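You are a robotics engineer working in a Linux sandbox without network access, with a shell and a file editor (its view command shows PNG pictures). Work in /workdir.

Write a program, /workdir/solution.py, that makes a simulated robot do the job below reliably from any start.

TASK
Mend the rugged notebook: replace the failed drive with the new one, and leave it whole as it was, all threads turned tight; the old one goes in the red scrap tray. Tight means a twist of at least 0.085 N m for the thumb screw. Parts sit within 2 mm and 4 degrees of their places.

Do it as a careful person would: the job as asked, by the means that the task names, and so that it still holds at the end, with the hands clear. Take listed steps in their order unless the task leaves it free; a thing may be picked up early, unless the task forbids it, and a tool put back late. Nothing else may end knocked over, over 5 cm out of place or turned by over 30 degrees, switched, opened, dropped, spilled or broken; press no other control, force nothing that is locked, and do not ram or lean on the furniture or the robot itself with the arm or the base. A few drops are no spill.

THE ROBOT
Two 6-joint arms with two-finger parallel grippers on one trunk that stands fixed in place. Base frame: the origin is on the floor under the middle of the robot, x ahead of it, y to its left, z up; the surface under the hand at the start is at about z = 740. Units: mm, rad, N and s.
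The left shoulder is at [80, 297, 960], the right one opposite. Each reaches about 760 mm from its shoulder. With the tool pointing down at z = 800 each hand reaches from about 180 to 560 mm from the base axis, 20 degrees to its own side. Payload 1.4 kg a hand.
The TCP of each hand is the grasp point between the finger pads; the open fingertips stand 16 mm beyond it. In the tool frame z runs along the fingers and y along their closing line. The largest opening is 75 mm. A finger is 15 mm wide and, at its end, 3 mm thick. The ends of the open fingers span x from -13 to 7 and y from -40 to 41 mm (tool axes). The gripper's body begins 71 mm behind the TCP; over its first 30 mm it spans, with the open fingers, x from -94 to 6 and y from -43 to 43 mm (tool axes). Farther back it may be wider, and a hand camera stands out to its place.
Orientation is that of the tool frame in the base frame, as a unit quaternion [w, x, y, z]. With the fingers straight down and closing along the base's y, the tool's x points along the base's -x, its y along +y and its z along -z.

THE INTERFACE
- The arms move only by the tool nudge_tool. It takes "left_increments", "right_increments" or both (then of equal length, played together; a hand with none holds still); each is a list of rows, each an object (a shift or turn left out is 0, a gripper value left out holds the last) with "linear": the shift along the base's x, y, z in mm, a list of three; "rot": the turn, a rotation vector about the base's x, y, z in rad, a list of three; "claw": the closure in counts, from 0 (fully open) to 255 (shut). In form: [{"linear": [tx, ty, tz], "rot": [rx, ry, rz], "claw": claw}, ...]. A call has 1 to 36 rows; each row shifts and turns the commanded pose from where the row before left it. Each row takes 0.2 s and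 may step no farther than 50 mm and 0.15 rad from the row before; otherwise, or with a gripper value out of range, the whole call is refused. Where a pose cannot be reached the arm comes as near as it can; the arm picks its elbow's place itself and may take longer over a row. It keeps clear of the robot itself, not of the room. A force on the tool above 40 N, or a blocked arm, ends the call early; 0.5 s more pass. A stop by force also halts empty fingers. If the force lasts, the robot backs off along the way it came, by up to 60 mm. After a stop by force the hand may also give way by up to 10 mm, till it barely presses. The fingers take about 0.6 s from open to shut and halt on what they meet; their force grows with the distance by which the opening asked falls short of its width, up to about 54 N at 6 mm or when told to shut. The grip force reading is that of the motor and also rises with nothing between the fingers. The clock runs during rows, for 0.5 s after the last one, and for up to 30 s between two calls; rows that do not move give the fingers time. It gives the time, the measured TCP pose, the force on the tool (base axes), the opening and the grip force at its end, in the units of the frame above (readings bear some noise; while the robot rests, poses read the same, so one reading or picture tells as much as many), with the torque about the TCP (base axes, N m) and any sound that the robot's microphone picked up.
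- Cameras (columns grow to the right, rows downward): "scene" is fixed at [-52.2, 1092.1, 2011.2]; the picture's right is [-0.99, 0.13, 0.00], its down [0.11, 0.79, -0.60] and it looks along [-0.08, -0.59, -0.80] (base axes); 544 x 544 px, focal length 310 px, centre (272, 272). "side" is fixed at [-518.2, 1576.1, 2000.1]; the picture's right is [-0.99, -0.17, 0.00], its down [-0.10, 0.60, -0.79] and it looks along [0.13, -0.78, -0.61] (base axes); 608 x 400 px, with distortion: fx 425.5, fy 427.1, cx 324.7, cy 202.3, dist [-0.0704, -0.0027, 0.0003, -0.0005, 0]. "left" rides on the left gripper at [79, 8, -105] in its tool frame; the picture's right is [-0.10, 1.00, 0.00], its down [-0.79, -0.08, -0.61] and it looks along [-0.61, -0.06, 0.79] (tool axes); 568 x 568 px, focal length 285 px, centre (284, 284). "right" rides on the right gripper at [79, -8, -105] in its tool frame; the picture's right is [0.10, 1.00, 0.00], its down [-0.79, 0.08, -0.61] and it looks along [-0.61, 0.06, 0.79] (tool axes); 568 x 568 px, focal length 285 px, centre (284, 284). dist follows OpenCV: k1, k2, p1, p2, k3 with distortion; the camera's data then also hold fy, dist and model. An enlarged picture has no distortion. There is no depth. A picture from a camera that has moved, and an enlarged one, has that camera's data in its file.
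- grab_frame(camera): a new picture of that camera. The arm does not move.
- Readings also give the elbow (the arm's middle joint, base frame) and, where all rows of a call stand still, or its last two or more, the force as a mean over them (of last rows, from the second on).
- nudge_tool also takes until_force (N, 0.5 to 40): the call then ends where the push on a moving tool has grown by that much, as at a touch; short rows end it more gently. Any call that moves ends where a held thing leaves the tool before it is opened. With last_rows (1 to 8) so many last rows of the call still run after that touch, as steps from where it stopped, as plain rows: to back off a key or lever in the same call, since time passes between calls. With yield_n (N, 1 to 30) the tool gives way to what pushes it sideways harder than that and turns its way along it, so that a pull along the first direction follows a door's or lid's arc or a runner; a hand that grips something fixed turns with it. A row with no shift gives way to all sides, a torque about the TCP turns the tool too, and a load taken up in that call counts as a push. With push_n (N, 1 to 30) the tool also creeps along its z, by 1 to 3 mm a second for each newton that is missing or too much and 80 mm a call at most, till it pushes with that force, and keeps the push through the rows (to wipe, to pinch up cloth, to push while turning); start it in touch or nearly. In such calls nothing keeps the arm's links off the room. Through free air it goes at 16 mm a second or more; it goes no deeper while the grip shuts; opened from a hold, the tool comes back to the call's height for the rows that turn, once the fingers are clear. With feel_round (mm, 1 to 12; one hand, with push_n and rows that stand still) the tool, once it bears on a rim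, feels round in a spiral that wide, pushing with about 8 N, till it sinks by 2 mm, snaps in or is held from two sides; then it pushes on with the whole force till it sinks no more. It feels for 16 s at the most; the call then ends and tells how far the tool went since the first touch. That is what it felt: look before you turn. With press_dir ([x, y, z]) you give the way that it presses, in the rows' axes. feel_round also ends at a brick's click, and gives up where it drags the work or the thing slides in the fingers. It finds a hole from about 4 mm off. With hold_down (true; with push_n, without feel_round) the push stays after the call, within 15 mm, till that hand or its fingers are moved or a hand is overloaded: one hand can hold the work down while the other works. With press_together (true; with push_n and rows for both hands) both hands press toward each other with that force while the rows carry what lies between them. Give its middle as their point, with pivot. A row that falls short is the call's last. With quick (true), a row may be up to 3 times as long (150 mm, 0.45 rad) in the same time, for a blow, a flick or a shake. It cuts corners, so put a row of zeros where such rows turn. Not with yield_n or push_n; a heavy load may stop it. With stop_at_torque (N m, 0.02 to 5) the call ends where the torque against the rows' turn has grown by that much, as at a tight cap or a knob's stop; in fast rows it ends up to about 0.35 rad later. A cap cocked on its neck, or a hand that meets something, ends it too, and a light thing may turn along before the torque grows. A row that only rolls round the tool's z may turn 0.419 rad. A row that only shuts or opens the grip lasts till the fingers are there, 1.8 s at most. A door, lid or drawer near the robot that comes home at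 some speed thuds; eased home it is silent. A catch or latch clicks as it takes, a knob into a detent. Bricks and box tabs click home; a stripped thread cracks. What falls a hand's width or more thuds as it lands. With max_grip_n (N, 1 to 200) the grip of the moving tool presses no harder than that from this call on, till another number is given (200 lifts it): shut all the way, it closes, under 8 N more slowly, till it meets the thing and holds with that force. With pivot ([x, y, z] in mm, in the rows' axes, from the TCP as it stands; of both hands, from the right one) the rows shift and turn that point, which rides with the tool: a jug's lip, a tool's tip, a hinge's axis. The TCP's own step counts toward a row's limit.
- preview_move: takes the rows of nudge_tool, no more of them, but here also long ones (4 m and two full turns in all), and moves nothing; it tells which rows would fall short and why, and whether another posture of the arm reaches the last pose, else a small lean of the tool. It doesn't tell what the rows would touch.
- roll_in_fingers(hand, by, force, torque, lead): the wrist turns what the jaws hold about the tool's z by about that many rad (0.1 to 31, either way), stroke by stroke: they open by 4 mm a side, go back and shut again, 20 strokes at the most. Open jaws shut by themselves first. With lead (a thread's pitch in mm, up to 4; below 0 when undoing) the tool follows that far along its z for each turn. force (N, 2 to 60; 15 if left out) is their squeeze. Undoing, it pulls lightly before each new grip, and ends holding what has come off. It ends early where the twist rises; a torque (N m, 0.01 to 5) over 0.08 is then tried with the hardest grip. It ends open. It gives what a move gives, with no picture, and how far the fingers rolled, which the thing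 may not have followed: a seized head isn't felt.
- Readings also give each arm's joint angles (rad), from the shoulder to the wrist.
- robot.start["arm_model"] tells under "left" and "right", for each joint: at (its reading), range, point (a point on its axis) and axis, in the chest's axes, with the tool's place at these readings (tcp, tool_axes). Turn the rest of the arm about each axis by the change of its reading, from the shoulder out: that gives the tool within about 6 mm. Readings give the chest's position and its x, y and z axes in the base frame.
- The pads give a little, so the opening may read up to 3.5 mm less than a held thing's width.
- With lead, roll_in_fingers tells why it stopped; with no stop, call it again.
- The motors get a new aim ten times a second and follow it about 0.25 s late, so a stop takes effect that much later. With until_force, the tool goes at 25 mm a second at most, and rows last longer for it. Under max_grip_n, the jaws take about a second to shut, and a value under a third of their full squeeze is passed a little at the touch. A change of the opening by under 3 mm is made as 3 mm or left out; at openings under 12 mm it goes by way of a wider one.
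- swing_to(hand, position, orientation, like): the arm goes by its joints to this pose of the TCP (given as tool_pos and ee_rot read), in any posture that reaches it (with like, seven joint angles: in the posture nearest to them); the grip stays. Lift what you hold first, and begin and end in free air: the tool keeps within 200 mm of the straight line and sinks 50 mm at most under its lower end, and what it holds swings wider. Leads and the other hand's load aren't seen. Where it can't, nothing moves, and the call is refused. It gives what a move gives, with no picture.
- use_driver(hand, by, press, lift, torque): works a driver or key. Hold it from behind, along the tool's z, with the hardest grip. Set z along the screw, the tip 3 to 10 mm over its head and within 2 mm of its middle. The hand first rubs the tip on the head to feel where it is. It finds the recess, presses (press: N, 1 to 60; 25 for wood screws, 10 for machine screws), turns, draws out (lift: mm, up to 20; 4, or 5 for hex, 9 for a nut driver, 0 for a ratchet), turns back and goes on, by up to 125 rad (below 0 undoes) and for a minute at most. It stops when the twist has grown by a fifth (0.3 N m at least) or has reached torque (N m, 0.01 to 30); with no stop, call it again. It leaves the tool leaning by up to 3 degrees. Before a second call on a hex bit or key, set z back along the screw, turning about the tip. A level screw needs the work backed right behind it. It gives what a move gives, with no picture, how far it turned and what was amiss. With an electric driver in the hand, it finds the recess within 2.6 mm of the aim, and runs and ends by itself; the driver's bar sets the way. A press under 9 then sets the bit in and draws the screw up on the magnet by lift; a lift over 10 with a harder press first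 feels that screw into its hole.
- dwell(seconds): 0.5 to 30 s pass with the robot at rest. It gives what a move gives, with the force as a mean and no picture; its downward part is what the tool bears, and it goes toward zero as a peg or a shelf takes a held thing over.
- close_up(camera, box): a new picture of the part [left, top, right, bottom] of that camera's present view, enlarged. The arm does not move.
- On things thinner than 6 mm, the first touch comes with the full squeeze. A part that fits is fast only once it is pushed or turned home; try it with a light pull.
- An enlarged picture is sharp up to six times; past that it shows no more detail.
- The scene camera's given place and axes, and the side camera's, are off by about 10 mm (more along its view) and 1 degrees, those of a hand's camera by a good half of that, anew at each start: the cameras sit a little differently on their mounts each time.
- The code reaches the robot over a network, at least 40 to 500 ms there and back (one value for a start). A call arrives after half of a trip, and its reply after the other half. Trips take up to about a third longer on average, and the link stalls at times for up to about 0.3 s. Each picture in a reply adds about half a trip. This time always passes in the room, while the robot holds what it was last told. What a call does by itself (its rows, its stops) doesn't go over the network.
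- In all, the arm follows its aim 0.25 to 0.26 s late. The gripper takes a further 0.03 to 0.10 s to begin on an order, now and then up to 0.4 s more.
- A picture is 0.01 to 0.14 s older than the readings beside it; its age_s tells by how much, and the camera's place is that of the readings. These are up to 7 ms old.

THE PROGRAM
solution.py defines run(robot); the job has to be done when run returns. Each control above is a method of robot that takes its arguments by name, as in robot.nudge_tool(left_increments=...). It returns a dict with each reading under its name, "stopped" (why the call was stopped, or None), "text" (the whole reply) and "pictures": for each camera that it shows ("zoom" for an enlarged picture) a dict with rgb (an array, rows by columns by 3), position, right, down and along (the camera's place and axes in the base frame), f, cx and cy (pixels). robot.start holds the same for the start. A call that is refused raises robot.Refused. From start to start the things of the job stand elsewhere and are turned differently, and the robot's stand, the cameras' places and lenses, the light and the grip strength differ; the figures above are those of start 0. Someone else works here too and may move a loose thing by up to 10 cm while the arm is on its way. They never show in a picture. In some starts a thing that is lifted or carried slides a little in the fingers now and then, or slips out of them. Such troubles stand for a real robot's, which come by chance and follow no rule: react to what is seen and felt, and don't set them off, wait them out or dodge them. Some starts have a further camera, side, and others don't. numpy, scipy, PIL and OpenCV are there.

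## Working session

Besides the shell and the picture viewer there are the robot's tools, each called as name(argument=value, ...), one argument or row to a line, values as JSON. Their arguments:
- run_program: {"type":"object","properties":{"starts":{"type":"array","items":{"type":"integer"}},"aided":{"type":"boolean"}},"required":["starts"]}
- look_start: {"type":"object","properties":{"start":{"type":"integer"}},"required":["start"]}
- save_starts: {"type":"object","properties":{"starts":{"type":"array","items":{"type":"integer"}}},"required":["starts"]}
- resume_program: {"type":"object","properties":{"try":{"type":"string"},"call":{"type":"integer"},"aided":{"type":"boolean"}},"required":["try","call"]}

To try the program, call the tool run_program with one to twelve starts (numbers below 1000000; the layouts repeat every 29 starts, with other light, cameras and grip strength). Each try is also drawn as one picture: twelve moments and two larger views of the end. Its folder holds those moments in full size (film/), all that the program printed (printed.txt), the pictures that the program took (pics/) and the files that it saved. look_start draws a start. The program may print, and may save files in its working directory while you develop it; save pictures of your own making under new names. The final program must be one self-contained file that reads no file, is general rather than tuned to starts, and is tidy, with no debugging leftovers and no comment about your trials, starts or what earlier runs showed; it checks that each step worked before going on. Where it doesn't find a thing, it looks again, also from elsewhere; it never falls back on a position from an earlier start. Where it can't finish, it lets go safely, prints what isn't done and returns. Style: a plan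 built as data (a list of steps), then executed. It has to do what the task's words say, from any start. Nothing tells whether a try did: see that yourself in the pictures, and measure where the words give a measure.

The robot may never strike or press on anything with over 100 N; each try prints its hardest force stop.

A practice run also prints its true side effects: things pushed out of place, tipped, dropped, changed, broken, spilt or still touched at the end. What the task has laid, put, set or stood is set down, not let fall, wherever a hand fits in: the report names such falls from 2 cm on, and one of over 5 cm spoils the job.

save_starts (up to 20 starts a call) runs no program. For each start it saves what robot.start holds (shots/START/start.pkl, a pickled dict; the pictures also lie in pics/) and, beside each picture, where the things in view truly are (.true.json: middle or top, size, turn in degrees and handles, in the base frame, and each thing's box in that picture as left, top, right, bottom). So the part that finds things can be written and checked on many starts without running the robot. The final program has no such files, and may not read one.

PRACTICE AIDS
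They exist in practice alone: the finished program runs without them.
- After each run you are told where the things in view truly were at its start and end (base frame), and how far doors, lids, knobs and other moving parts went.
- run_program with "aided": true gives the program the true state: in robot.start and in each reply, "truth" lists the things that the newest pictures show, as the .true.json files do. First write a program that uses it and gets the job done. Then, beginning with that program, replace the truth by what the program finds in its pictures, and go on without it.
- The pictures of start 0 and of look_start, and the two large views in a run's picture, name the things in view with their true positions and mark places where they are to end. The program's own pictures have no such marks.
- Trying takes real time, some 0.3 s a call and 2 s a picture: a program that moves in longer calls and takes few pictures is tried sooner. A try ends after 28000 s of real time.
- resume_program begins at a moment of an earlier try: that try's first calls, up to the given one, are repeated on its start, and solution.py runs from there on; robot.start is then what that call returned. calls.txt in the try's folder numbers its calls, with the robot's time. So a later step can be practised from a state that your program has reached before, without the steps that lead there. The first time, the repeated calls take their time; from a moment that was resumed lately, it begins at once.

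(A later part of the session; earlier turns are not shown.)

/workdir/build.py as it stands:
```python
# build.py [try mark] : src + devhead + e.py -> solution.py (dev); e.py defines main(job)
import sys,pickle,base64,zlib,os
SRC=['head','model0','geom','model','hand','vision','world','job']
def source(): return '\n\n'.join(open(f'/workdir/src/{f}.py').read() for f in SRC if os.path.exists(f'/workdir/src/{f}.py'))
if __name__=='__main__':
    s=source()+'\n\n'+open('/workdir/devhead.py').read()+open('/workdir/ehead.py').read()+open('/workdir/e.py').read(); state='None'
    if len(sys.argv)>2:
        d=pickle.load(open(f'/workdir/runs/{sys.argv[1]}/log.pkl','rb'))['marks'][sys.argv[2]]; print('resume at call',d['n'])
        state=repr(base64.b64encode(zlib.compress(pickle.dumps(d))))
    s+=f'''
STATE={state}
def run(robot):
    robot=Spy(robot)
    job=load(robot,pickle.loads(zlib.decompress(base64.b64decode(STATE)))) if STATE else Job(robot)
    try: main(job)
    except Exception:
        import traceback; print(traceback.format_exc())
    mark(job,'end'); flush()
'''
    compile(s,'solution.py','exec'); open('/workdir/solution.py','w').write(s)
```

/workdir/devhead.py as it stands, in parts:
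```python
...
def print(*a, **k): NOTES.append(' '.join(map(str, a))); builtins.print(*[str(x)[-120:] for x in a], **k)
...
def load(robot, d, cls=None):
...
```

```bash
cd /workdir && cat src/vision.py && cat devhead.py ehead.py e.py && cat rep.sh ev.sh
```

```text
# ---------------------------------------------------------------- seeing: models of boxes fitted to a picture's edges

SIDE_SHADE = 0.6    # how light a side is beside a top
EDGE_RISE = 0.09    # the least relative rise that counts as an edge
PIXEL_DOUBT = 2.0


class View:
    """A picture of a hand camera: its lens, its pixels, and what the gripper hides."""

    def __init__(self, picture):
        self.f, self.centre = picture["f"], np.array([picture["cx"], picture["cy"]]) - 0.5
        self.rgb = cv2.GaussianBlur(np.asarray(picture["rgb"], np.float32), (0, 0), 0.7)
        self.size = np.array(self.rgb.shape[1::-1])
        self.hidden = np.zeros(self.rgb.shape[:2], np.uint8)

    def pixels(self, points):
        return points[..., :2] / np.maximum(points[..., 2:], 1) * self.f + self.centre

    def rays(self, pixels):
        return np.concatenate([(pixels - self.centre) / self.f, np.ones_like(pixels[..., :1])], -1)

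    @cached_property
    def slope(self):
        """Which way each colour rises at each pixel; about as long at faint edges as at strong ones."""
        smooth = np.log(cv2.GaussianBlur(self.rgb, (0, 0), 1.3) + 12)
        slope = np.stack([cv2.Sobel(smooth, cv2.CV_32F, 1, 0), cv2.Sobel(smooth, cv2.CV_32F, 0, 1)], -1) / 8
        slope[self.hidden > 0], slope[[0, -1]], slope[:, [0, -1]] = 0, 0, 0
        return slope / (np.sqrt((slope ** 2).sum((2, 3), keepdims=True)) + 0.045)

    def hide(self, points, margin=4):
        hull = cv2.convexHull(np.clip(self.pixels(points), -5000, 5000).astype(np.int32))
        cv2.fillConvexPoly(self.hidden, hull, 1)
        cv2.polylines(self.hidden, [hull], True, 1, 2 * margin)

    def shows(self, pixels, margin=4):
        inside = ((pixels > margin) & (pixels < self.size - 1 - margin)).all(-1)
        at = np.clip(pixels, 0, self.size - 1).astype(int)
        return inside & (self.hidden[at[..., 1], at[..., 0]] == 0)

    def colours(self, pixels):
        at = [pixels[..., 1], pixels[..., 0]]
        return np.stack([map_coordinates(self.rgb[..., k], at, order=1, mode="nearest") for k in range(3)], -1)


def cast(rays, scene):
    """Depth and colour of what each ray from the camera meets first. scene: pairs of solids and their pose."""
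    depth, colour = np.full(len(rays), 1e5), np.full((len(rays), 3), np.nan)
    for solids, T in scene:
        origin, ways = -T[:3, 3] @ T[:3, :3], T[:3, :3].T @ rays.T + 1e-9
        for solid in solids:
            a, b = (solid[0:6:2] - origin)[:, None] / ways, (solid[1:6:2] - origin)[:, None] / ways
            enter, leave = np.minimum(a, b), np.maximum(a, b)
            if solid[9] == ROUND:
                off, square = origin[:2] - (solid[0:4:2] + solid[1:4:2]) / 2, (ways[:2] ** 2).sum(0)
                nearest = -off @ ways[:2] / square
                half = np.sqrt(np.maximum(nearest ** 2 - (off @ off - (solid[1] - solid[0]) ** 2 / 4) / square, 0))
                enter[:2], leave[:2] = nearest - half, nearest + half
            near = enter.max(0)
            hit = np.flatnonzero((near < leave.min(0)) & (near > 0) & (near < depth))
            depth[hit] = near[hit]
            colour[hit] = solid[6:9] * np.where(enter[2, hit] == near[hit], 1, SIDE_SHADE)[:, None]
    return depth, colour


def edge_points(solids, spacing=3.0):
    """Rows of points along the solids' sharp edges: the place, the edge's direction and the solid's number."""
    rows = []
    for number, solid in enumerate(solids):
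        span, lines = solid[:6].reshape(3, 2), []
        if solid[9] == ROUND:
            radius = (solid[1] - solid[0]) / 2
            angles = np.linspace(0, 2 * np.pi, int(12 * radius / spacing), endpoint=False)
            out = np.c_[np.cos(angles), np.sin(angles), 0 * angles]
            lines = [np.c_[[*span[:2].mean(1), z] + radius * out, np.cross((0, 0, 1), out)] for z in span[2]]
        for axis in range(3 * int(solid[9] == SHARP)):
            (low, high), one, two = span[axis], (axis + 1) % 3, (axis + 2) % 3
            count = max(int((high - low) / spacing), 2)
            for u, v in product(span[one], span[two]) if high - low >= 3 else ():
                lines.append(np.zeros((count, 6)))
                lines[-1][:, [one, two, 3 + axis]] = u, v, 1
                lines[-1][:, axis] = np.linspace(low, high, 2 * count + 1)[1::2]
        rows += [np.c_[line, np.full(len(line), number)] for line in lines if np.ptp(span[2]) > 0.6 or line[0, 2] == span[2, 1]]
    return np.concatenate(rows + [np.empty((0, 7))])


def flanks(solids, T):
    """Rows like those of edge_points, along the outlines that round solids at pose T show to the camera."""
    rows = [np.empty((0, 7))]
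    for number in np.flatnonzero((solids[:, 9] == ROUND) & (solids[:, 5] - solids[:, 4] > 3)):
        span = solids[number, :6].reshape(3, 2)
        middle, radius = span[:2].mean(1), np.ptp(span[0]) / 2
        x, y = inv(T)[:2, 3] - middle
        for angle in np.arctan2(y, x) + np.multiply(SIDES, np.arccos(min(radius / np.hypot(x, y), 1))):
            place = middle + radius * np.array([np.cos(angle), np.sin(angle)])
            rows.append([(*place, z, 0, 0, 1, number) for z in np.linspace(*span[2], 13)[1::2]])
    return np.concatenate(rows)


class Edges:
    """The edge points of a thing that a picture should show, with the change of colour across each."""

    def __init__(self, view, rows, T, scene):
        self.view, self.points, self.ways, self.owners = view, rows[:, :3], rows[:, 3:6], rows[:, 6]
        at = apply(T, self.points)
        self.keep((at[:, 2] > 20) & view.shows(view.pixels(at)))
        at, pixels, across = self.project(T)
        offsets = np.array([-2.0, -0.1, 0.1, 2.0])[:, None, None]
        depth, colour = cast(view.rays(pixels + offsets * across).reshape(-1, 3), scene)
        depth, colour = depth.reshape(4, -1), np.log(colour.reshape(4, -1, 3))
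        near, far = colour[2] - colour[1], colour[3] - colour[0]
        contrast = norm(near, axis=1)
        keep = (np.abs(depth[1:3].min(0) - at[:, 2]) < 1.2) & (contrast > 0.4) & (norm(far - near, axis=1) < 0.42 * contrast)
        self.change, self.weights = near[keep] / contrast[keep, None], np.minimum(contrast[keep] / 1.4, 1)
        self.keep(keep)

    def keep(self, which):
        self.points, self.ways, self.owners = self.points[which], self.ways[which], self.owners[which]

    def project(self, T):
        """The points in the camera's frame, their pixels, and the directions across their edges."""
        at = apply(T, self.points)
        pixels = self.view.pixels(at)
        along = self.view.pixels(at + self.ways @ T[:3, :3].T * 0.1) - pixels
        return at, pixels, along[:, ::-1] * [1, -1] / (norm(along, axis=1, keepdims=True) + 1e-9)

    def misses(self, T, reach):
        """How many pixels each point lies off the picture's edge (nan: none), and how a step of T would change that."""
        at, pixels, across = self.project(T)
        steps = np.arange(-reach - 1.5, reach + 1.51, 0.5)
        spots, along = pixels[:, None] + steps[:, None] * across[:, None], across[:, None, ::-1] * [1, -1]
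        profile = sum(self.view.colours(spots + k * along) for k in (-1.5, 0, 1.5)) / 3
        rise = ((profile[:, 3:] - profile[:, :-3]) / (profile.mean(1, keepdims=True) + 12) * self.change[:, None]).sum(2)
        steps = (steps[3:] - 0.75)[1:-1]
        before, peak, after = rise[:, :-2], rise[:, 1:-1], rise[:, 2:]
        merit = np.where((peak >= before) & (peak > after) & (peak > EDGE_RISE),
                         np.minimum(peak, 0.5) * np.exp(-0.5 * (steps / reach) ** 2), 0)
        best = np.arange(len(pixels)), merit.argmax(1)
        fraction = 0.25 * (before[best] - after[best]) / np.minimum(before[best] + after[best] - 2 * peak[best], -1e-9)
        miss = np.where((merit[best] > 0) & self.view.shows(pixels, 2), steps[best[1]] + fraction, np.nan)
        return miss, self.slopes(T)

    def slopes(self, T):
        at, _, across = self.project(T)
        pull = np.c_[across, -(across * at[:, :2]).sum(1) / at[:, 2]] * self.view.f / at[:, 2:] @ T[:3, :3]
        return np.hstack([pull, np.cross(self.points, pull)])

    def search(self, T, doubt):
        """The step of pose T, within its doubt, at which the edges meet those of the picture best."""
        some = slice(None, None, max(len(self.points) // 200, 1))
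        wanted = self.change[some, :, None] * self.project(T)[2][some, None, :]
        chance, root = np.random.default_rng(0), np.linalg.cholesky(doubt + 1e-10 * np.eye(6))
        best = np.zeros((1, 6))
        for width, kept in ((1.2, 20), (0.5, 10), (0.25, 5), (0.1, 1)):
            tried = np.r_[best, best[chance.integers(len(best), size=1200)] + width * chance.normal(size=(1200, 6))]
            steps = tried @ root.T
            points = self.points[some] @ Rotation.from_rotvec(steps[:, 3:]).as_matrix().transpose(0, 2, 1) + steps[:, None, :3]
            at = np.clip(np.round(self.view.pixels(apply(T, points))), 0, self.view.size - 1).astype(int)
            score = (np.maximum((self.view.slope[at[..., 1], at[..., 0]] * wanted).sum((2, 3)), 0) ** 2).mean(1)
            best = tried[np.argsort(0.001 * (tried ** 2).sum(1) - score)[:kept]]
        return root @ best[0]


def hues(rgb):
    """Colours on a scale of ratios, on which their hue counts for more than their brightness."""
    logs = np.log(rgb + 20)
    return 3 * logs - 2 * logs.mean(-1, keepdims=True)


def match(view, camera, boxes, plane, within):
    """Likely poses (score, pose) of a thing that stands on a plane, near its origin, in a picture from this camera pose."""
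    cell = np.clip(np.ptp(boxes[:, :4]) / 45, 0.7, 5)
    radius = int(np.abs(boxes[:, :4]).max() * 1.3 / cell) + 3
    span = 2 * int(within / cell) + 1
    cells = cell * (np.arange(span + 2 * radius) - span // 2 - radius)
    points = apply(inv(camera) @ plane, np.dstack([*np.meshgrid(cells, cells), np.full((len(cells),) * 2, np.median(boxes[:, 5]))]))
    pixels = view.pixels(points)
    seen = view.shows(pixels, 1) & (points[..., 2] > 20)
    picture = hues(cv2.remap(view.rgb, pixels.astype(np.float32), None, cv2.INTER_LINEAR))
    sketch, inside = np.full((2 * radius + 1, 2 * radius + 1, 3), MAT, np.float32), np.zeros((2 * radius + 1,) * 2, np.float32)
    for box in boxes[np.argsort(boxes[:, 5], kind="stable")]:
        x0, x1, y0, y1 = np.round(box[:4] / cell + radius + 0.5).astype(int)
        sketch[y0:y1, x0:x1], inside[y0:y1, x0:x1] = box[6:9], 1
    sketch, inside = hues(cv2.GaussianBlur(sketch, (0, 0), 0.8)), cv2.dilate(inside, np.ones((5, 5)))
    layers = [seen.astype(np.float32), *(picture[..., k] * seen for k in range(3)), (picture ** 2).sum(2) * seen]
    size = (fft.next_fast_len(len(cells)),) * 2
    spectra, found = [fft.rfft2(layer, size) for layer in layers], []
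    for yaw in np.radians(np.arange(-180, 180, 6)):
        turn = cv2.getRotationMatrix2D((radius, radius), -np.degrees(yaw), 1)
        mask, shape = (cv2.warpAffine(image, turn, inside.shape, borderMode=cv2.BORDER_REPLICATE) for image in (inside, sketch))
        kernels = [np.conj(fft.rfft2(kernel, size)) for kernel in
                   (mask, *(shape[..., k] * mask for k in range(3)), (shape ** 2).sum(2) * mask)]

        def total(*pairs):
            return fft.irfft2(sum(spectra[a] * kernels[b] for a, b in pairs), size)[:span, :span]

        count = np.maximum(total((0, 0)), 1)
        ours, theirs = (np.array([total(pair[::way]) for pair in ((1, 0), (2, 0), (3, 0))]) for way in (1, -1))
        shared = total((1, 1), (2, 2), (3, 3)) - (ours * theirs).sum(0) / count
        spreads = (total((4, 0)) - (ours ** 2).sum(0) / count) + (total((0, 4)) - (theirs ** 2).sum(0) / count)
        score = 2 * shared / (spreads + 0.02 * mask.sum()) * np.minimum(count / mask.sum() / 0.7, 1)
        row, column = np.unravel_index(score.argmax(), score.shape)
        found.append((score.max(), plane @ placed(cells[column + radius], cells[row + radius], 0, yaw)))
    distinct = []
    for score, guess in sorted(found, key=lambda pair: -pair[0]):
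        if all(norm(gap(guess, other) * [1, 1, 1, 1, 1, 60]) > 25 for _, other in distinct):
            distinct.append((score, guess))
    return distinct[:4]


def fingertips(view):
    """The pixels of the two fingertips, which stand dark before a light ground; none if they don't."""
    grey = cv2.GaussianBlur(view.rgb.mean(2), (0, 0), 1.0)
    dark, light = np.percentile(grey[int(0.6 * len(grey)):], 15), np.percentile(grey[len(grey) // 3:len(grey) // 2], 70)
    count, labels, stats, _ = cv2.connectedComponentsWithStats((grey < (dark + light) / 2).astype(np.uint8))
    rooted = [k for k in range(1, count) if stats[k, 1] + stats[k, 3] == len(grey) and stats[k, 4] > 2000]
    fingers = np.isin(labels, rooted)
    tops = np.where(fingers.any(0), fingers.argmax(0), len(grey))
    tips = []
    for _ in range(2):
        column = tops.argmin()
        row, reach = tops[column], int(view.f / 16)
        if not 8 < row < 0.7 * len(grey):
            return []
        left = max(column - reach // 3, 0)
        patch = grey[row - 4:row + 5, left:column + reach // 3]
        cover = np.clip((np.median(patch[0]) - patch) / (np.median(patch[0]) - patch.min()), 0, 1)
        cover[cover < 0.15] = 0
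        tips.append([left + cover.sum(0) @ np.arange(cover.shape[1]) / cover.sum(), row + 4.5 - np.sort(cover.sum(0))[-3:].mean()])
        tops[max(column - 2 * reach, 0):column + 2 * reach] = len(grey)
    return np.array(sorted(tips))
import pickle, base64, zlib, time
np.set_printoptions(precision=2, suppress=True, linewidth=220)
def _f(a):
    if isinstance(a, dict): return ' '.join(f'{getattr(k,"name",k)}:{_f(v)}' for k, v in a.items())
    if isinstance(a, (float, np.floating)): return f'{a:.2f}'
    return str(a)
class Spy:
    n = 0
    log = []
    def __init__(s, robot): s._r = robot; s.start = robot.start; s.Refused = robot.Refused
    def __getattr__(s, k):
        def call(**kw):
            r = getattr(s._r, k)(**kw); Spy.n += 1
            Spy.log.append((Spy.n, k, kw, {a: b for a, b in r.items() if a != 'pictures'}))
            if r.get('stopped'): note('STOP', r['stopped'][:150])
            extra = [a for a in r if 'sound' in a or 'out of reach' in a or 'heard' in a]
            if extra: note('EXTRA', {a: r[a] for a in extra})
            return r
        return call
import builtins
NOTES = []
def note(*a): NOTES.append(' '.join([f'[{Spy.n}]', *map(_f, a)]))
def print(*a, **k): NOTES.append(' '.join(map(str, a))); builtins.print(*[str(x)[-120:] for x in a], **k)
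def dump(job):
    hs = [{k: v for k, v in h.__dict__.items() if k not in ('robot', 'other')} for h in job.hands]
    ps = {n: {**{k: v for k, v in p.__dict__.items() if k not in ('boxes', 'rows', 'hand', 'slot', 'base', 'body', 'corners', 'origin', 'goal')}, 'sites': [x and (x.base.name, x.at) for x in (p.origin, p.goal)], 'base': p.base and p.base.name, 'hand': p.hand and p.hand.name, 'slot': p.slot} for n, p in job.parts.items()}
    return pickle.loads(pickle.dumps(dict(n=Spy.n, hands=hs, parts=ps, doubt=job.doubt, memo=getattr(job, 'memo', None))))
def load(robot, d, cls=None):
    job = object.__new__(cls or Job); job.robot = robot; job.hands = []
    for h in d['hands']:
        H = object.__new__(Hand); H.__dict__.update(pickle.loads(pickle.dumps(h))); H.robot = robot; job.hands.append(H)
    job.slots = {hand: slice(15 * k, 15 * k + 15) for k, hand in enumerate(job.hands)}
    job.parts = {name: Part(name, boxes, slice(30 + 6 * k, 36 + 6 * k)) for k, (name, boxes) in enumerate(SHAPES.items())}
    job.size = 30 + 6 * len(SHAPES); M = np.zeros((job.size, len(d['doubt']))); M[:30, :30] = np.eye(30)
    for n, p in d['parts'].items():
        if n in job.parts:
            P = job.parts[n]; M[P.slot, p['slot']] = np.eye(6)
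            P.__dict__.update({k: v for k, v in p.items() if k not in ('hand', 'slot', 'base', 'sites')}); P.origin, P.goal = [x and Site(job.parts[x[0]], x[1]) for x in p.get('sites', [None, None])]; P.base = job.parts.get(p.get('base')); P.hand = {None: None, 'left': job.hands[0], 'right': job.hands[1]}[p['hand']]
    job.left, job.right = job.hands; job.left.other, job.right.other = job.right, job.left; job.bench, job.notebook = job.parts['bench'], job.parts['notebook']
    job.doubt = M @ d['doubt'] @ M.T; job.memo = d.get('memo'); Spy.n = d['n']
    return job
MARKS = {}
SHORT = []
VIEWS = {}
def mark(job, name): MARKS[name] = dump(job); note('== mark', name)
_view = World.view
def _spied_view(self, hand):
    v = _view(self, hand); VIEWS[Spy.n] = (hand.name, dump(self)); return v
World.view = _spied_view
def flush(): open('notes.txt','w').write('\n'.join(NOTES)+'\n'); pickle.dump(dict(log=Spy.log, marks=MARKS, views=VIEWS, short=SHORT), open('log.pkl', 'wb'))
DEG=np.array([1,1,1,57.3,57.3,57.3])
def last(): return Spy.log[-1][3]
def truths(*names):
    for l in Spy.log[::-1]:
        if l[1]=='grab_frame':
            return [(t['name'],t['centre'],t['yaw'],t['tilt']) for t in l[3].get('truth',[]) if 'centre' in t and any(n in t['name'] for n in names or ('screw',)) and 'block' not in t['name'] and 'driver' not in t['name']]
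def step(job,k,text,action,*args):
    t=time.process_time(); ok=job.attempt(action,*args); note('#### done' if ok else '#### FAILED',k,text,'cpu',time.process_time()-t,'time',[l[3]['time_s'] for l in Spy.log if 'time_s' in l[3]][-1],truths('drive','caddy','cover','battery','thumb screw')); mark(job,str(k))
    assert ok
def steps(job,first,stop=99):
    for k,(text,action,*args) in list(enumerate(PLAN))[first:stop]: step(job,k,text,action,*args)
def main(job):
    steps(job,0,2); steps(job,3,4)
    S=job.parts['left screw']; H=job.left
    for k in range(5):
        step(job,f's{k}','stow',Job.stow,'left screw')
        step(job,f'b{k}','back',lambda job: job.deliver(S,[job.socket(job.notebook, raised(SEATS[S.name], LOOSE))], H))
#!/bin/bash
# rep.sh run [from-call] : compact log
awk -v n="${2:-0}" '{ if (match($0,/^\[[0-9]+\]/)) c=substr($0,2,RLENGTH-2)+0; if (c>=n) print }' /workdir/runs/$1/notes.txt | grep -v "^\[[0-9]*\]  *\(turn\|back\) \|== mark\|^ *[~^]*$\|t=time.process\|def main\|try: main" | sed "s/thumb screw/S/g; s/service cover/cover/; s/clip-in //; s/rugged //; s/\.0\b//g; s/'//g; s/notebook:/nb:/" | cut -c1-${3:-230}
#!/bin/bash
# ev.sh NNN : events of a batch
for d in /workdir/runs/$1_*; do echo "=== $(basename $d)"; grep -v "^\[" $d/notes.txt | grep -v "^ \|^$\|^Traceback" | cut -c1-150 | uniq -c | head -12; grep "STOP\|FAILED\|blocked\|out of reach\|thud" $d/notes.txt | cut -c1-150 | head -12; grep "#### done" $d/notes.txt | tail -1 | cut -c1-90; done
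```

```bash
cd /workdir && ls runs | tail -14 && grep "turn\|back\|stroke" runs/039_*4/notes.txt | cut -c1-100 | head -70 | awk '{printf "%s%s", $0, (NR%2? " | ":"\n")}' | sed 's/  */ /g'
```

```text
036_start13
036_start9
037_start0
037_start13
037_start5
037_start9
038_start0
038_start13
038_start5
038_start9
039_start0
039_start11
039_start20
039_start4
[25] stroke 0.65 -1.09 1.11 | [38] turn 0.59 200 12.20 -0.04 [ 1.32 -0.29 -2.31]
[39] back [3.11 0.96 7.16] | [40] turn 0.84 22 0.00 -0.01 [-6.89 1.18 -3.5 ]
[44] stroke 0.65 -1.10 1.10 | [52] turn 0.30 200 12.50 -0.04 [ 0.52 -0.5 -1.66]
[53] back [ 0.86 -0.58 0.2 ] | [54] turn 0.54 22 12.80 -0.05 [ 0.45 -0.6 -2.4 ]
[55] back [1.14 1.14 5.33] | [56] turn 0.79 22 12.80 -0.06 [ 0.23 -1.5 -2.85]
[57] back [1.72 0.1 2.52] | [58] turn 1.03 22 12.50 -0.01 [ 0.79 -0.91 -2.85]
[59] back [ 0.23 -0.03 -1.16] | [60] turn 1.28 22 12.80 -0.03 [ 0.54 -0.91 -3.68]
[61] back [ 1.21 -0.49 1.5 ] | [62] turn 1.52 22 12.50 -0.07 [ 0.67 -0.91 -4.36]
[63] back [-0.97 0.16 -0.63] | [64] turn 1.77 22 12.80 -0.05 [ 0.42 -1. -4.45]
[65] back [ 0.63 -0.57 0.74] | [66] turn 2.01 22 12.80 -0.08 [ 0.78 -1.21 -4.9 ]
[67] back [-0.38 0.08 -2.03] | [68] turn 2.26 22 12.80 -0.05 [ 0.63 -1.09 -4.71]
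[69] back [ 1.78 -0.11 1.22] | [70] turn 2.50 22 12.80 -0.04 [ 0.94 -0.5 -5.11]
[71] back [ 0.97 -0.58 1.44] | [72] turn 2.75 22 12.80 -0.06 [ 1.04 -0.4 -5.63]
[73] back [-2.18 0.52 -4.12] | [74] turn 2.99 22 12.80 -0.10 [-0.13 -1.79 -5.6 ]
[75] back [-0.35 -0.65 -1.36] | [76] turn 3.24 22 12.80 -0.01 [ 0.66 -0.52 -5.04]
[77] back [0.8 0.15 2.1 ] | [78] turn 3.48 22 12.80 -0.03 [ 0.24 -0.98 -0.64]
[79] back [-0.52 0.15 -1.69] | [80] turn 3.73 22 12.80 -0.05 [ 0.55 -0.89 -5.02]
[81] back [ 0.09 -0.23 0.2 ] | [82] turn 3.97 22 12.80 -0.08 [ 0.55 -0.99 -5.05]
[83] back [ 0.88 -0.28 2.03] | [84] turn 4.22 22 12.50 0.00 [ 0.22 -0.91 -4.4 ]
[85] back [ 0.37 0.56 -1.41] | [86] turn 4.46 22 12.80 -0.04 [ 0.09 -0.89 -2.85]
[87] back [ 0.1 -0.79 -0.38] | [88] turn 4.71 22 12.80 -0.05 [ 0.84 -0.13 -1.36]
[89] back [-1.51 -0.62 -3.27] | [90] turn 4.95 22 12.80 -0.04 [-0.46 -1.88 -4.18]
[91] back [ 1.25 -0.18 3.3 ] | [92] turn 5.00 22 12.50 0.03 [ 0.81 -0.65 0.67]
[93] back [0.02 0.57 0.98] | [94] turn 5.00 22 12.80 0.05 [ 0.54 -0.85 -0.11]
[95] back [ 1.01 -0.28 3.1 ] | [412] #### FAILED b0 back cpu 17.35 time 730.70 [('service cover', [561.0, 216.0, 789.0], -90.0, 0),
Traceback (most recent call last): | step(job,f'b{k}','back',lambda job: job.deliver(S,[job.socket(job.notebook, raised(SEATS[S.name]
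```

```bash
cd /workdir && for d in runs/0[2-3]*; do [ -f $d/notes.txt ] || continue; r=$(grep -c "^\[[0-9]*\] route" $d/notes.txt); s=$(grep -c "STOP.*left the tool" $d/notes.txt); sc=$(grep -c "route .* screw" $d/notes.txt); [ $r -gt 0 -o $s -gt 0 ] && echo -n "$(basename $d):r$r/sc$sc/slip$s  "; done; echo
```

```text
034_start0:r9/sc0/slip0  034_start13:r8/sc0/slip0  034_start5:r10/sc0/slip0  034_start9:r9/sc0/slip2  035_start0:r1/sc1/slip0  035_start9:r1/sc1/slip0  036_start0:r2/sc2/slip0  036_start13:r2/sc2/slip0  036_start9:r2/sc2/slip0  037_start0:r11/sc11/slip0  037_start13:r2/sc2/slip0  037_start5:r10/sc10/slip0  037_start9:r8/sc8/slip1  038_start0:r10/sc10/slip0  038_start13:r10/sc10/slip0  038_start5:r10/sc10/slip0  038_start9:r10/sc10/slip0  039_start0:r10/sc10/slip0  039_start11:r1/sc1/slip1  039_start20:r0/sc0/slip2  039_start4:r2/sc2/slip0  
```

```bash
cd /workdir && grep -B7 -A3 "STOP.*left the tool" runs/037_start9/notes.txt | cut -c1-170; echo; grep -B6 -A2 "STOP.*left the tool" runs/039_start11/notes.txt | cut -c1-170; grep -l "left the tool" runs/*/printed.txt runs/*/notes.txt runs/*/calls.txt 2>/dev/null | cut -d/ -f2 | sort -u | tr '\n' ' '; cat dev.py | head -40; cat lay.py | head -20
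```

```text
[376]   align 0.82 [ 0.44  0.01 -0.38 -0.33  2.66 -2.04]
[377] look notebook:0.73 cover:0.97 left screw:0.69 right screw:0.76
[381]   align 0.62 [ 0.98  0.32  0.31  0.13  2.68 -1.73]
[383] look notebook:0.68 cover:0.97 left screw:0.59 right screw:0.78
[383]   offset [ 0.55 -0.39  4.62 -0.24  0.27  0.17] 4.69
[385] look notebook:0.71 cover:0.97 left screw:0.77 right screw:0.82
[385]   offset [-3.17  0.43  2.66  0.49 -2.12  0.21] 2.97
[386] STOP stopped in row 4 (left hand): the held thing left the tool; the commanded pose is now the measured one
stopped in row 4 (left hand): the held thing left the tool; the commanded pose is now the measured one
[386] == mark trouble386
[391] guess left screw 1 [ 451.12 -118.64  759.35] -0.81 notebook:0.89 cover:0.93 battery:0.99 block:0.98 left screw:0.18 right screw:1.00 [-0.09 -0.15 -0.33 -0.14 -0.71 

[78] look notebook:0.79 cover:0.96 left screw:0.80
[80]   shut 12.60 [ 0.37 -0.76  0.78 -0.21  0.23 -0.01]
[80]   in hand [0.49 0.   0.67]
[81]   lifted [-0.57  0.49 15.01  0.16  0.35  0.05] [ 0.94  0.13 -1.99]
[84] look notebook:0.75 cover:1.00 block:0.99
[84] == mark over left screwblock
[85] STOP stopped in row 3 (left hand): the held thing left the tool; the commanded pose is now the measured one
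stopped in row 3 (left hand): the held thing left the tool; the commanded pose is now the measured one
[85] == mark trouble85
023_start1 024_start1 031_start0 033_start0 033_start9 034_start9 037_start9 039_start11 039_start20 import glob,json,os,sys
from PIL import Image
import build
exec(build.source()); exec(open('/workdir/devhead.py').read()); print=builtins.print
def loadpic(fn):
    c=json.load(open(fn[:-4]+'.json')); c['rgb']=np.array(Image.open(fn).convert('RGB')); return c
def runlog(run): return pickle.load(open(f'/workdir/runs/{run}/log.pkl','rb'))
def save(im,fn='/tmp/a.png'): Image.fromarray(np.ascontiguousarray(im)).save(fn)
def picfile(run,n,log):
    ns=[l[0] for l in log['log'] if l[1] in('grab_frame','close_up')]
    fs=[f for f in sorted(glob.glob(f'/workdir/runs/{run}/pics/*.png'),key=lambda f:int(os.path.basename(f).split('_')[0])) if not os.path.basename(f).startswith('000')]
    return fs[len(fs)-len(ns)+ns.index(n)]
def getview(run,n,log=None):
    log=log or runlog(run); h,d=log['views'][n]; job=load(None,d); hand=job.hands[h=='right']
    v=View(loadpic(picfile(run,n,log)))
    for piece in gripper(hand.opening): v.hide(apply(inv(hand.mount),piece),int(5*v.f/285))
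    return job,hand,v
def bright(rgb): return np.clip(255*(np.clip(rgb,0,255)/255)**0.7,0,255).astype(np.uint8)
def overlay(job,hand,view,k=2,sets=None):
    im=cv2.resize(bright(view.rgb),None,fx=k,fy=k,interpolation=cv2.INTER_CUBIC)
    im[cv2.resize(view.hidden,None,fx=k,fy=k)>0,2]//=2
    sets=sets if sets is not None else [(e,inv(hand.mount)@job.relative(p,hand)[0]) for p,e in job.outline(hand,view).items()]
    for e,T in sets:
        for p,m in zip(e.project(T)[1],e.misses(T,2)[0]):
            col=(255,0,0) if not np.isfinite(m) else (0,255,0) if abs(m)<.6 else (255,200,0)
            cv2.circle(im,tuple(np.round(((p+.5)*k-.5)*16).astype(int)),16,col,-1,cv2.LINE_AA,4)
    return im[::-1,::-1]
def ortho(view,T,z,x0,x1,y0,y1,k=4):
    X,Y=np.meshgrid(np.arange(x1,x0,-1/k),np.arange(y1,y0,-1/k),indexing='ij')
    P=apply(T,np.dstack([X,Y,np.full_like(X,z)])); px=view.pixels(P).astype(np.float32)
    return cv2.remap(bright(view.rgb),px[...,0],px[...,1],cv2.INTER_CUBIC)
def gridded(im,x0,x1,y0,y1,k,grid=10):
    im=im.copy()
    for x in range(int(np.ceil(x0/grid))*grid,x1,grid):
        r=int(round((x1-x)*k)); cv2.putText(im,str(x),(0,r+4),0,.35,(255,0,255))
        for y in range(int(np.ceil(y0/grid))*grid,y1,grid):
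            c=int(round((y1-y)*k)); cv2.drawMarker(im,(c,r),(255,0,255),cv2.MARKER_CROSS,4,1)
    for y in range(int(np.ceil(y0/grid))*grid,y1,grid):
        if k*grid>=35 or y%(2*grid)==0: cv2.putText(im,str(y),(int((y1-y)*k)-10,10),0,.35,(255,0,255))
    return im
import json,glob
LAY={}
for s in range(29):
    th={}
    for f in glob.glob(f'/workdir/shots/{s}/pics/*.true.json')+glob.glob(f'/workdir/shots/{s}/*.true.json'):
        d=json.load(open(f)); d=d if isinstance(d,list) else d.get('things',d)
        for t in d:
            if 'centre' in t or 'middle' in t: th[t['name']]=t
    LAY[s]=th
if __name__=='__main__':
    for s,th in LAY.items():
        g=lambda n:(*th[n].get('centre',th[n].get('middle'))[:2],th[n].get('yaw',th[n].get('turn'))) if n in th else None
        print(s,g('rugged notebook'),g('drive'),g('red scrap tray'),g('screw block'))
```

```bash
cd /workdir && cat > /tmp/f.py <<'E'
import pickle,glob,numpy as np
np.set_printoptions(precision=1,suppress=True,linewidth=200)
for d in sorted(glob.glob('runs/03[489]*')):
    L=pickle.load(open(d+'/log.pkl','rb')); calls={l[0]:l[3] for l in L['log']}
    X=[]
    for n,name,chi,way,sh,fr,w in L['short']:
        if name!='left' or n not in calls: continue
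        p=np.array(calls[n]['left_tool_pos']); X.append((np.hypot(p[0]-60,p[1]-300),*fr*1e3,chi,np.linalg.norm(sh[:3])))
    X=np.array(X); out=[]
    for a,b in((250,380),(380,450),(450,520),(520,580),(580,700)):
        m=(X[:,0]>=a)&(X[:,0]<b)
        out.append(f'{a}: n{m.sum():3d} '+(' '.join(f'{v:4.1f}' for v in np.median(X[m][:,[1,2,3,7,8]],0)) if m.any() else ' '*24))
    print(d[5:].ljust(12),' | '.join(out))
E
python /tmp/f.py
```

```text
034_start0   250: n  9  4.1 15.9  8.5  4.2  2.9 | 380: n  9  4.0 15.5  8.1  1.9  1.2 | 450: n 82  3.8 16.8  7.0  2.1  1.1 | 520: n158  3.7 15.9  7.2  2.3  1.3 | 580: n  9  3.9 16.6  8.2  2.3  1.3
034_start13  250: n 87  3.5 13.0  9.2  2.7  1.2 | 380: n 61  3.5 11.8  9.4  1.9  0.9 | 450: n 11  3.6 13.8 10.3  2.7  1.5 | 520: n  0                          | 580: n  0                         
034_start5   250: n 37  4.1 15.2  8.2  2.4  1.2 | 380: n 80  4.4 15.1  8.5  2.0  1.1 | 450: n120  4.3 15.4  8.3  2.1  1.0 | 520: n 10  5.1 16.7  8.2  3.6  2.9 | 580: n  0                         
034_start9   250: n 20  3.8 14.3  8.2  3.3  1.9 | 380: n 17  3.6 14.4  8.5  3.1  1.6 | 450: n 86  3.5 15.6  8.5  2.1  1.1 | 520: n 45  3.4 12.2  6.0  2.4  1.7 | 580: n  0                         
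038_start0   250: n  3  5.5 13.0 11.0  1.3  2.3 | 380: n  0                          | 450: n  2  4.8 11.1  9.7  4.8  3.2 | 520: n 80  4.1 18.3  6.9  2.0  1.2 | 580: n188  4.2 18.9  6.5  0.6  1.1
038_start13  250: n  5  4.8 11.9 11.0  1.6  1.6 | 380: n124  3.9 15.3  9.0  1.1  0.9 | 450: n  0                          | 520: n  0                          | 580: n  0                         
038_start5   250: n  3  5.5 12.7 11.0  2.9  1.9 | 380: n  8  5.7 16.4  8.3  0.8  1.5 | 450: n130  5.6 16.3  8.3  1.4  1.4 | 520: n  0                          | 580: n  0                         
038_start9   250: n  3  5.5 13.0 11.0  3.4  2.6 | 380: n  0                          | 450: n 86  4.3 16.7  6.9  2.0  1.5 | 520: n  0                          | 580: n 60  4.3 16.9  6.2  1.8  2.1
039_start0   250: n  3  5.4 13.0 11.0  2.6  2.6 | 380: n  0                          | 450: n  2  4.2 10.2  9.1  7.4  4.4 | 520: n 66  4.0 17.3  8.2  1.6  1.0 | 580: n 70  4.0 19.0  8.1  1.2  1.6
039_start11  250: n  3  5.5 12.8 11.0  1.7  1.8 | 380: n  3  5.3 10.5  9.3  1.8  1.5 | 450: n 32  4.4 11.4  9.0  2.6  1.2 | 520: n  0                          | 580: n  0                         
039_start20  250: n  3  5.4 12.6 11.0  4.9  2.7 | 380: n  1  5.6  9.0 10.0 14.4  3.5 | 450: n 54  3.9 10.2  7.7  2.3  1.3 | 520: n  0                          | 580: n  0                         
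039_start4   250: n  3  5.5 13.0 11.2  2.1  2.4 | 380: n  0                          | 450: n  2  5.6 10.2 10.9 10.0  4.5 | 520: n200  4.6 17.3  5.8  1.2  1.5 | 580: n  0                         
```

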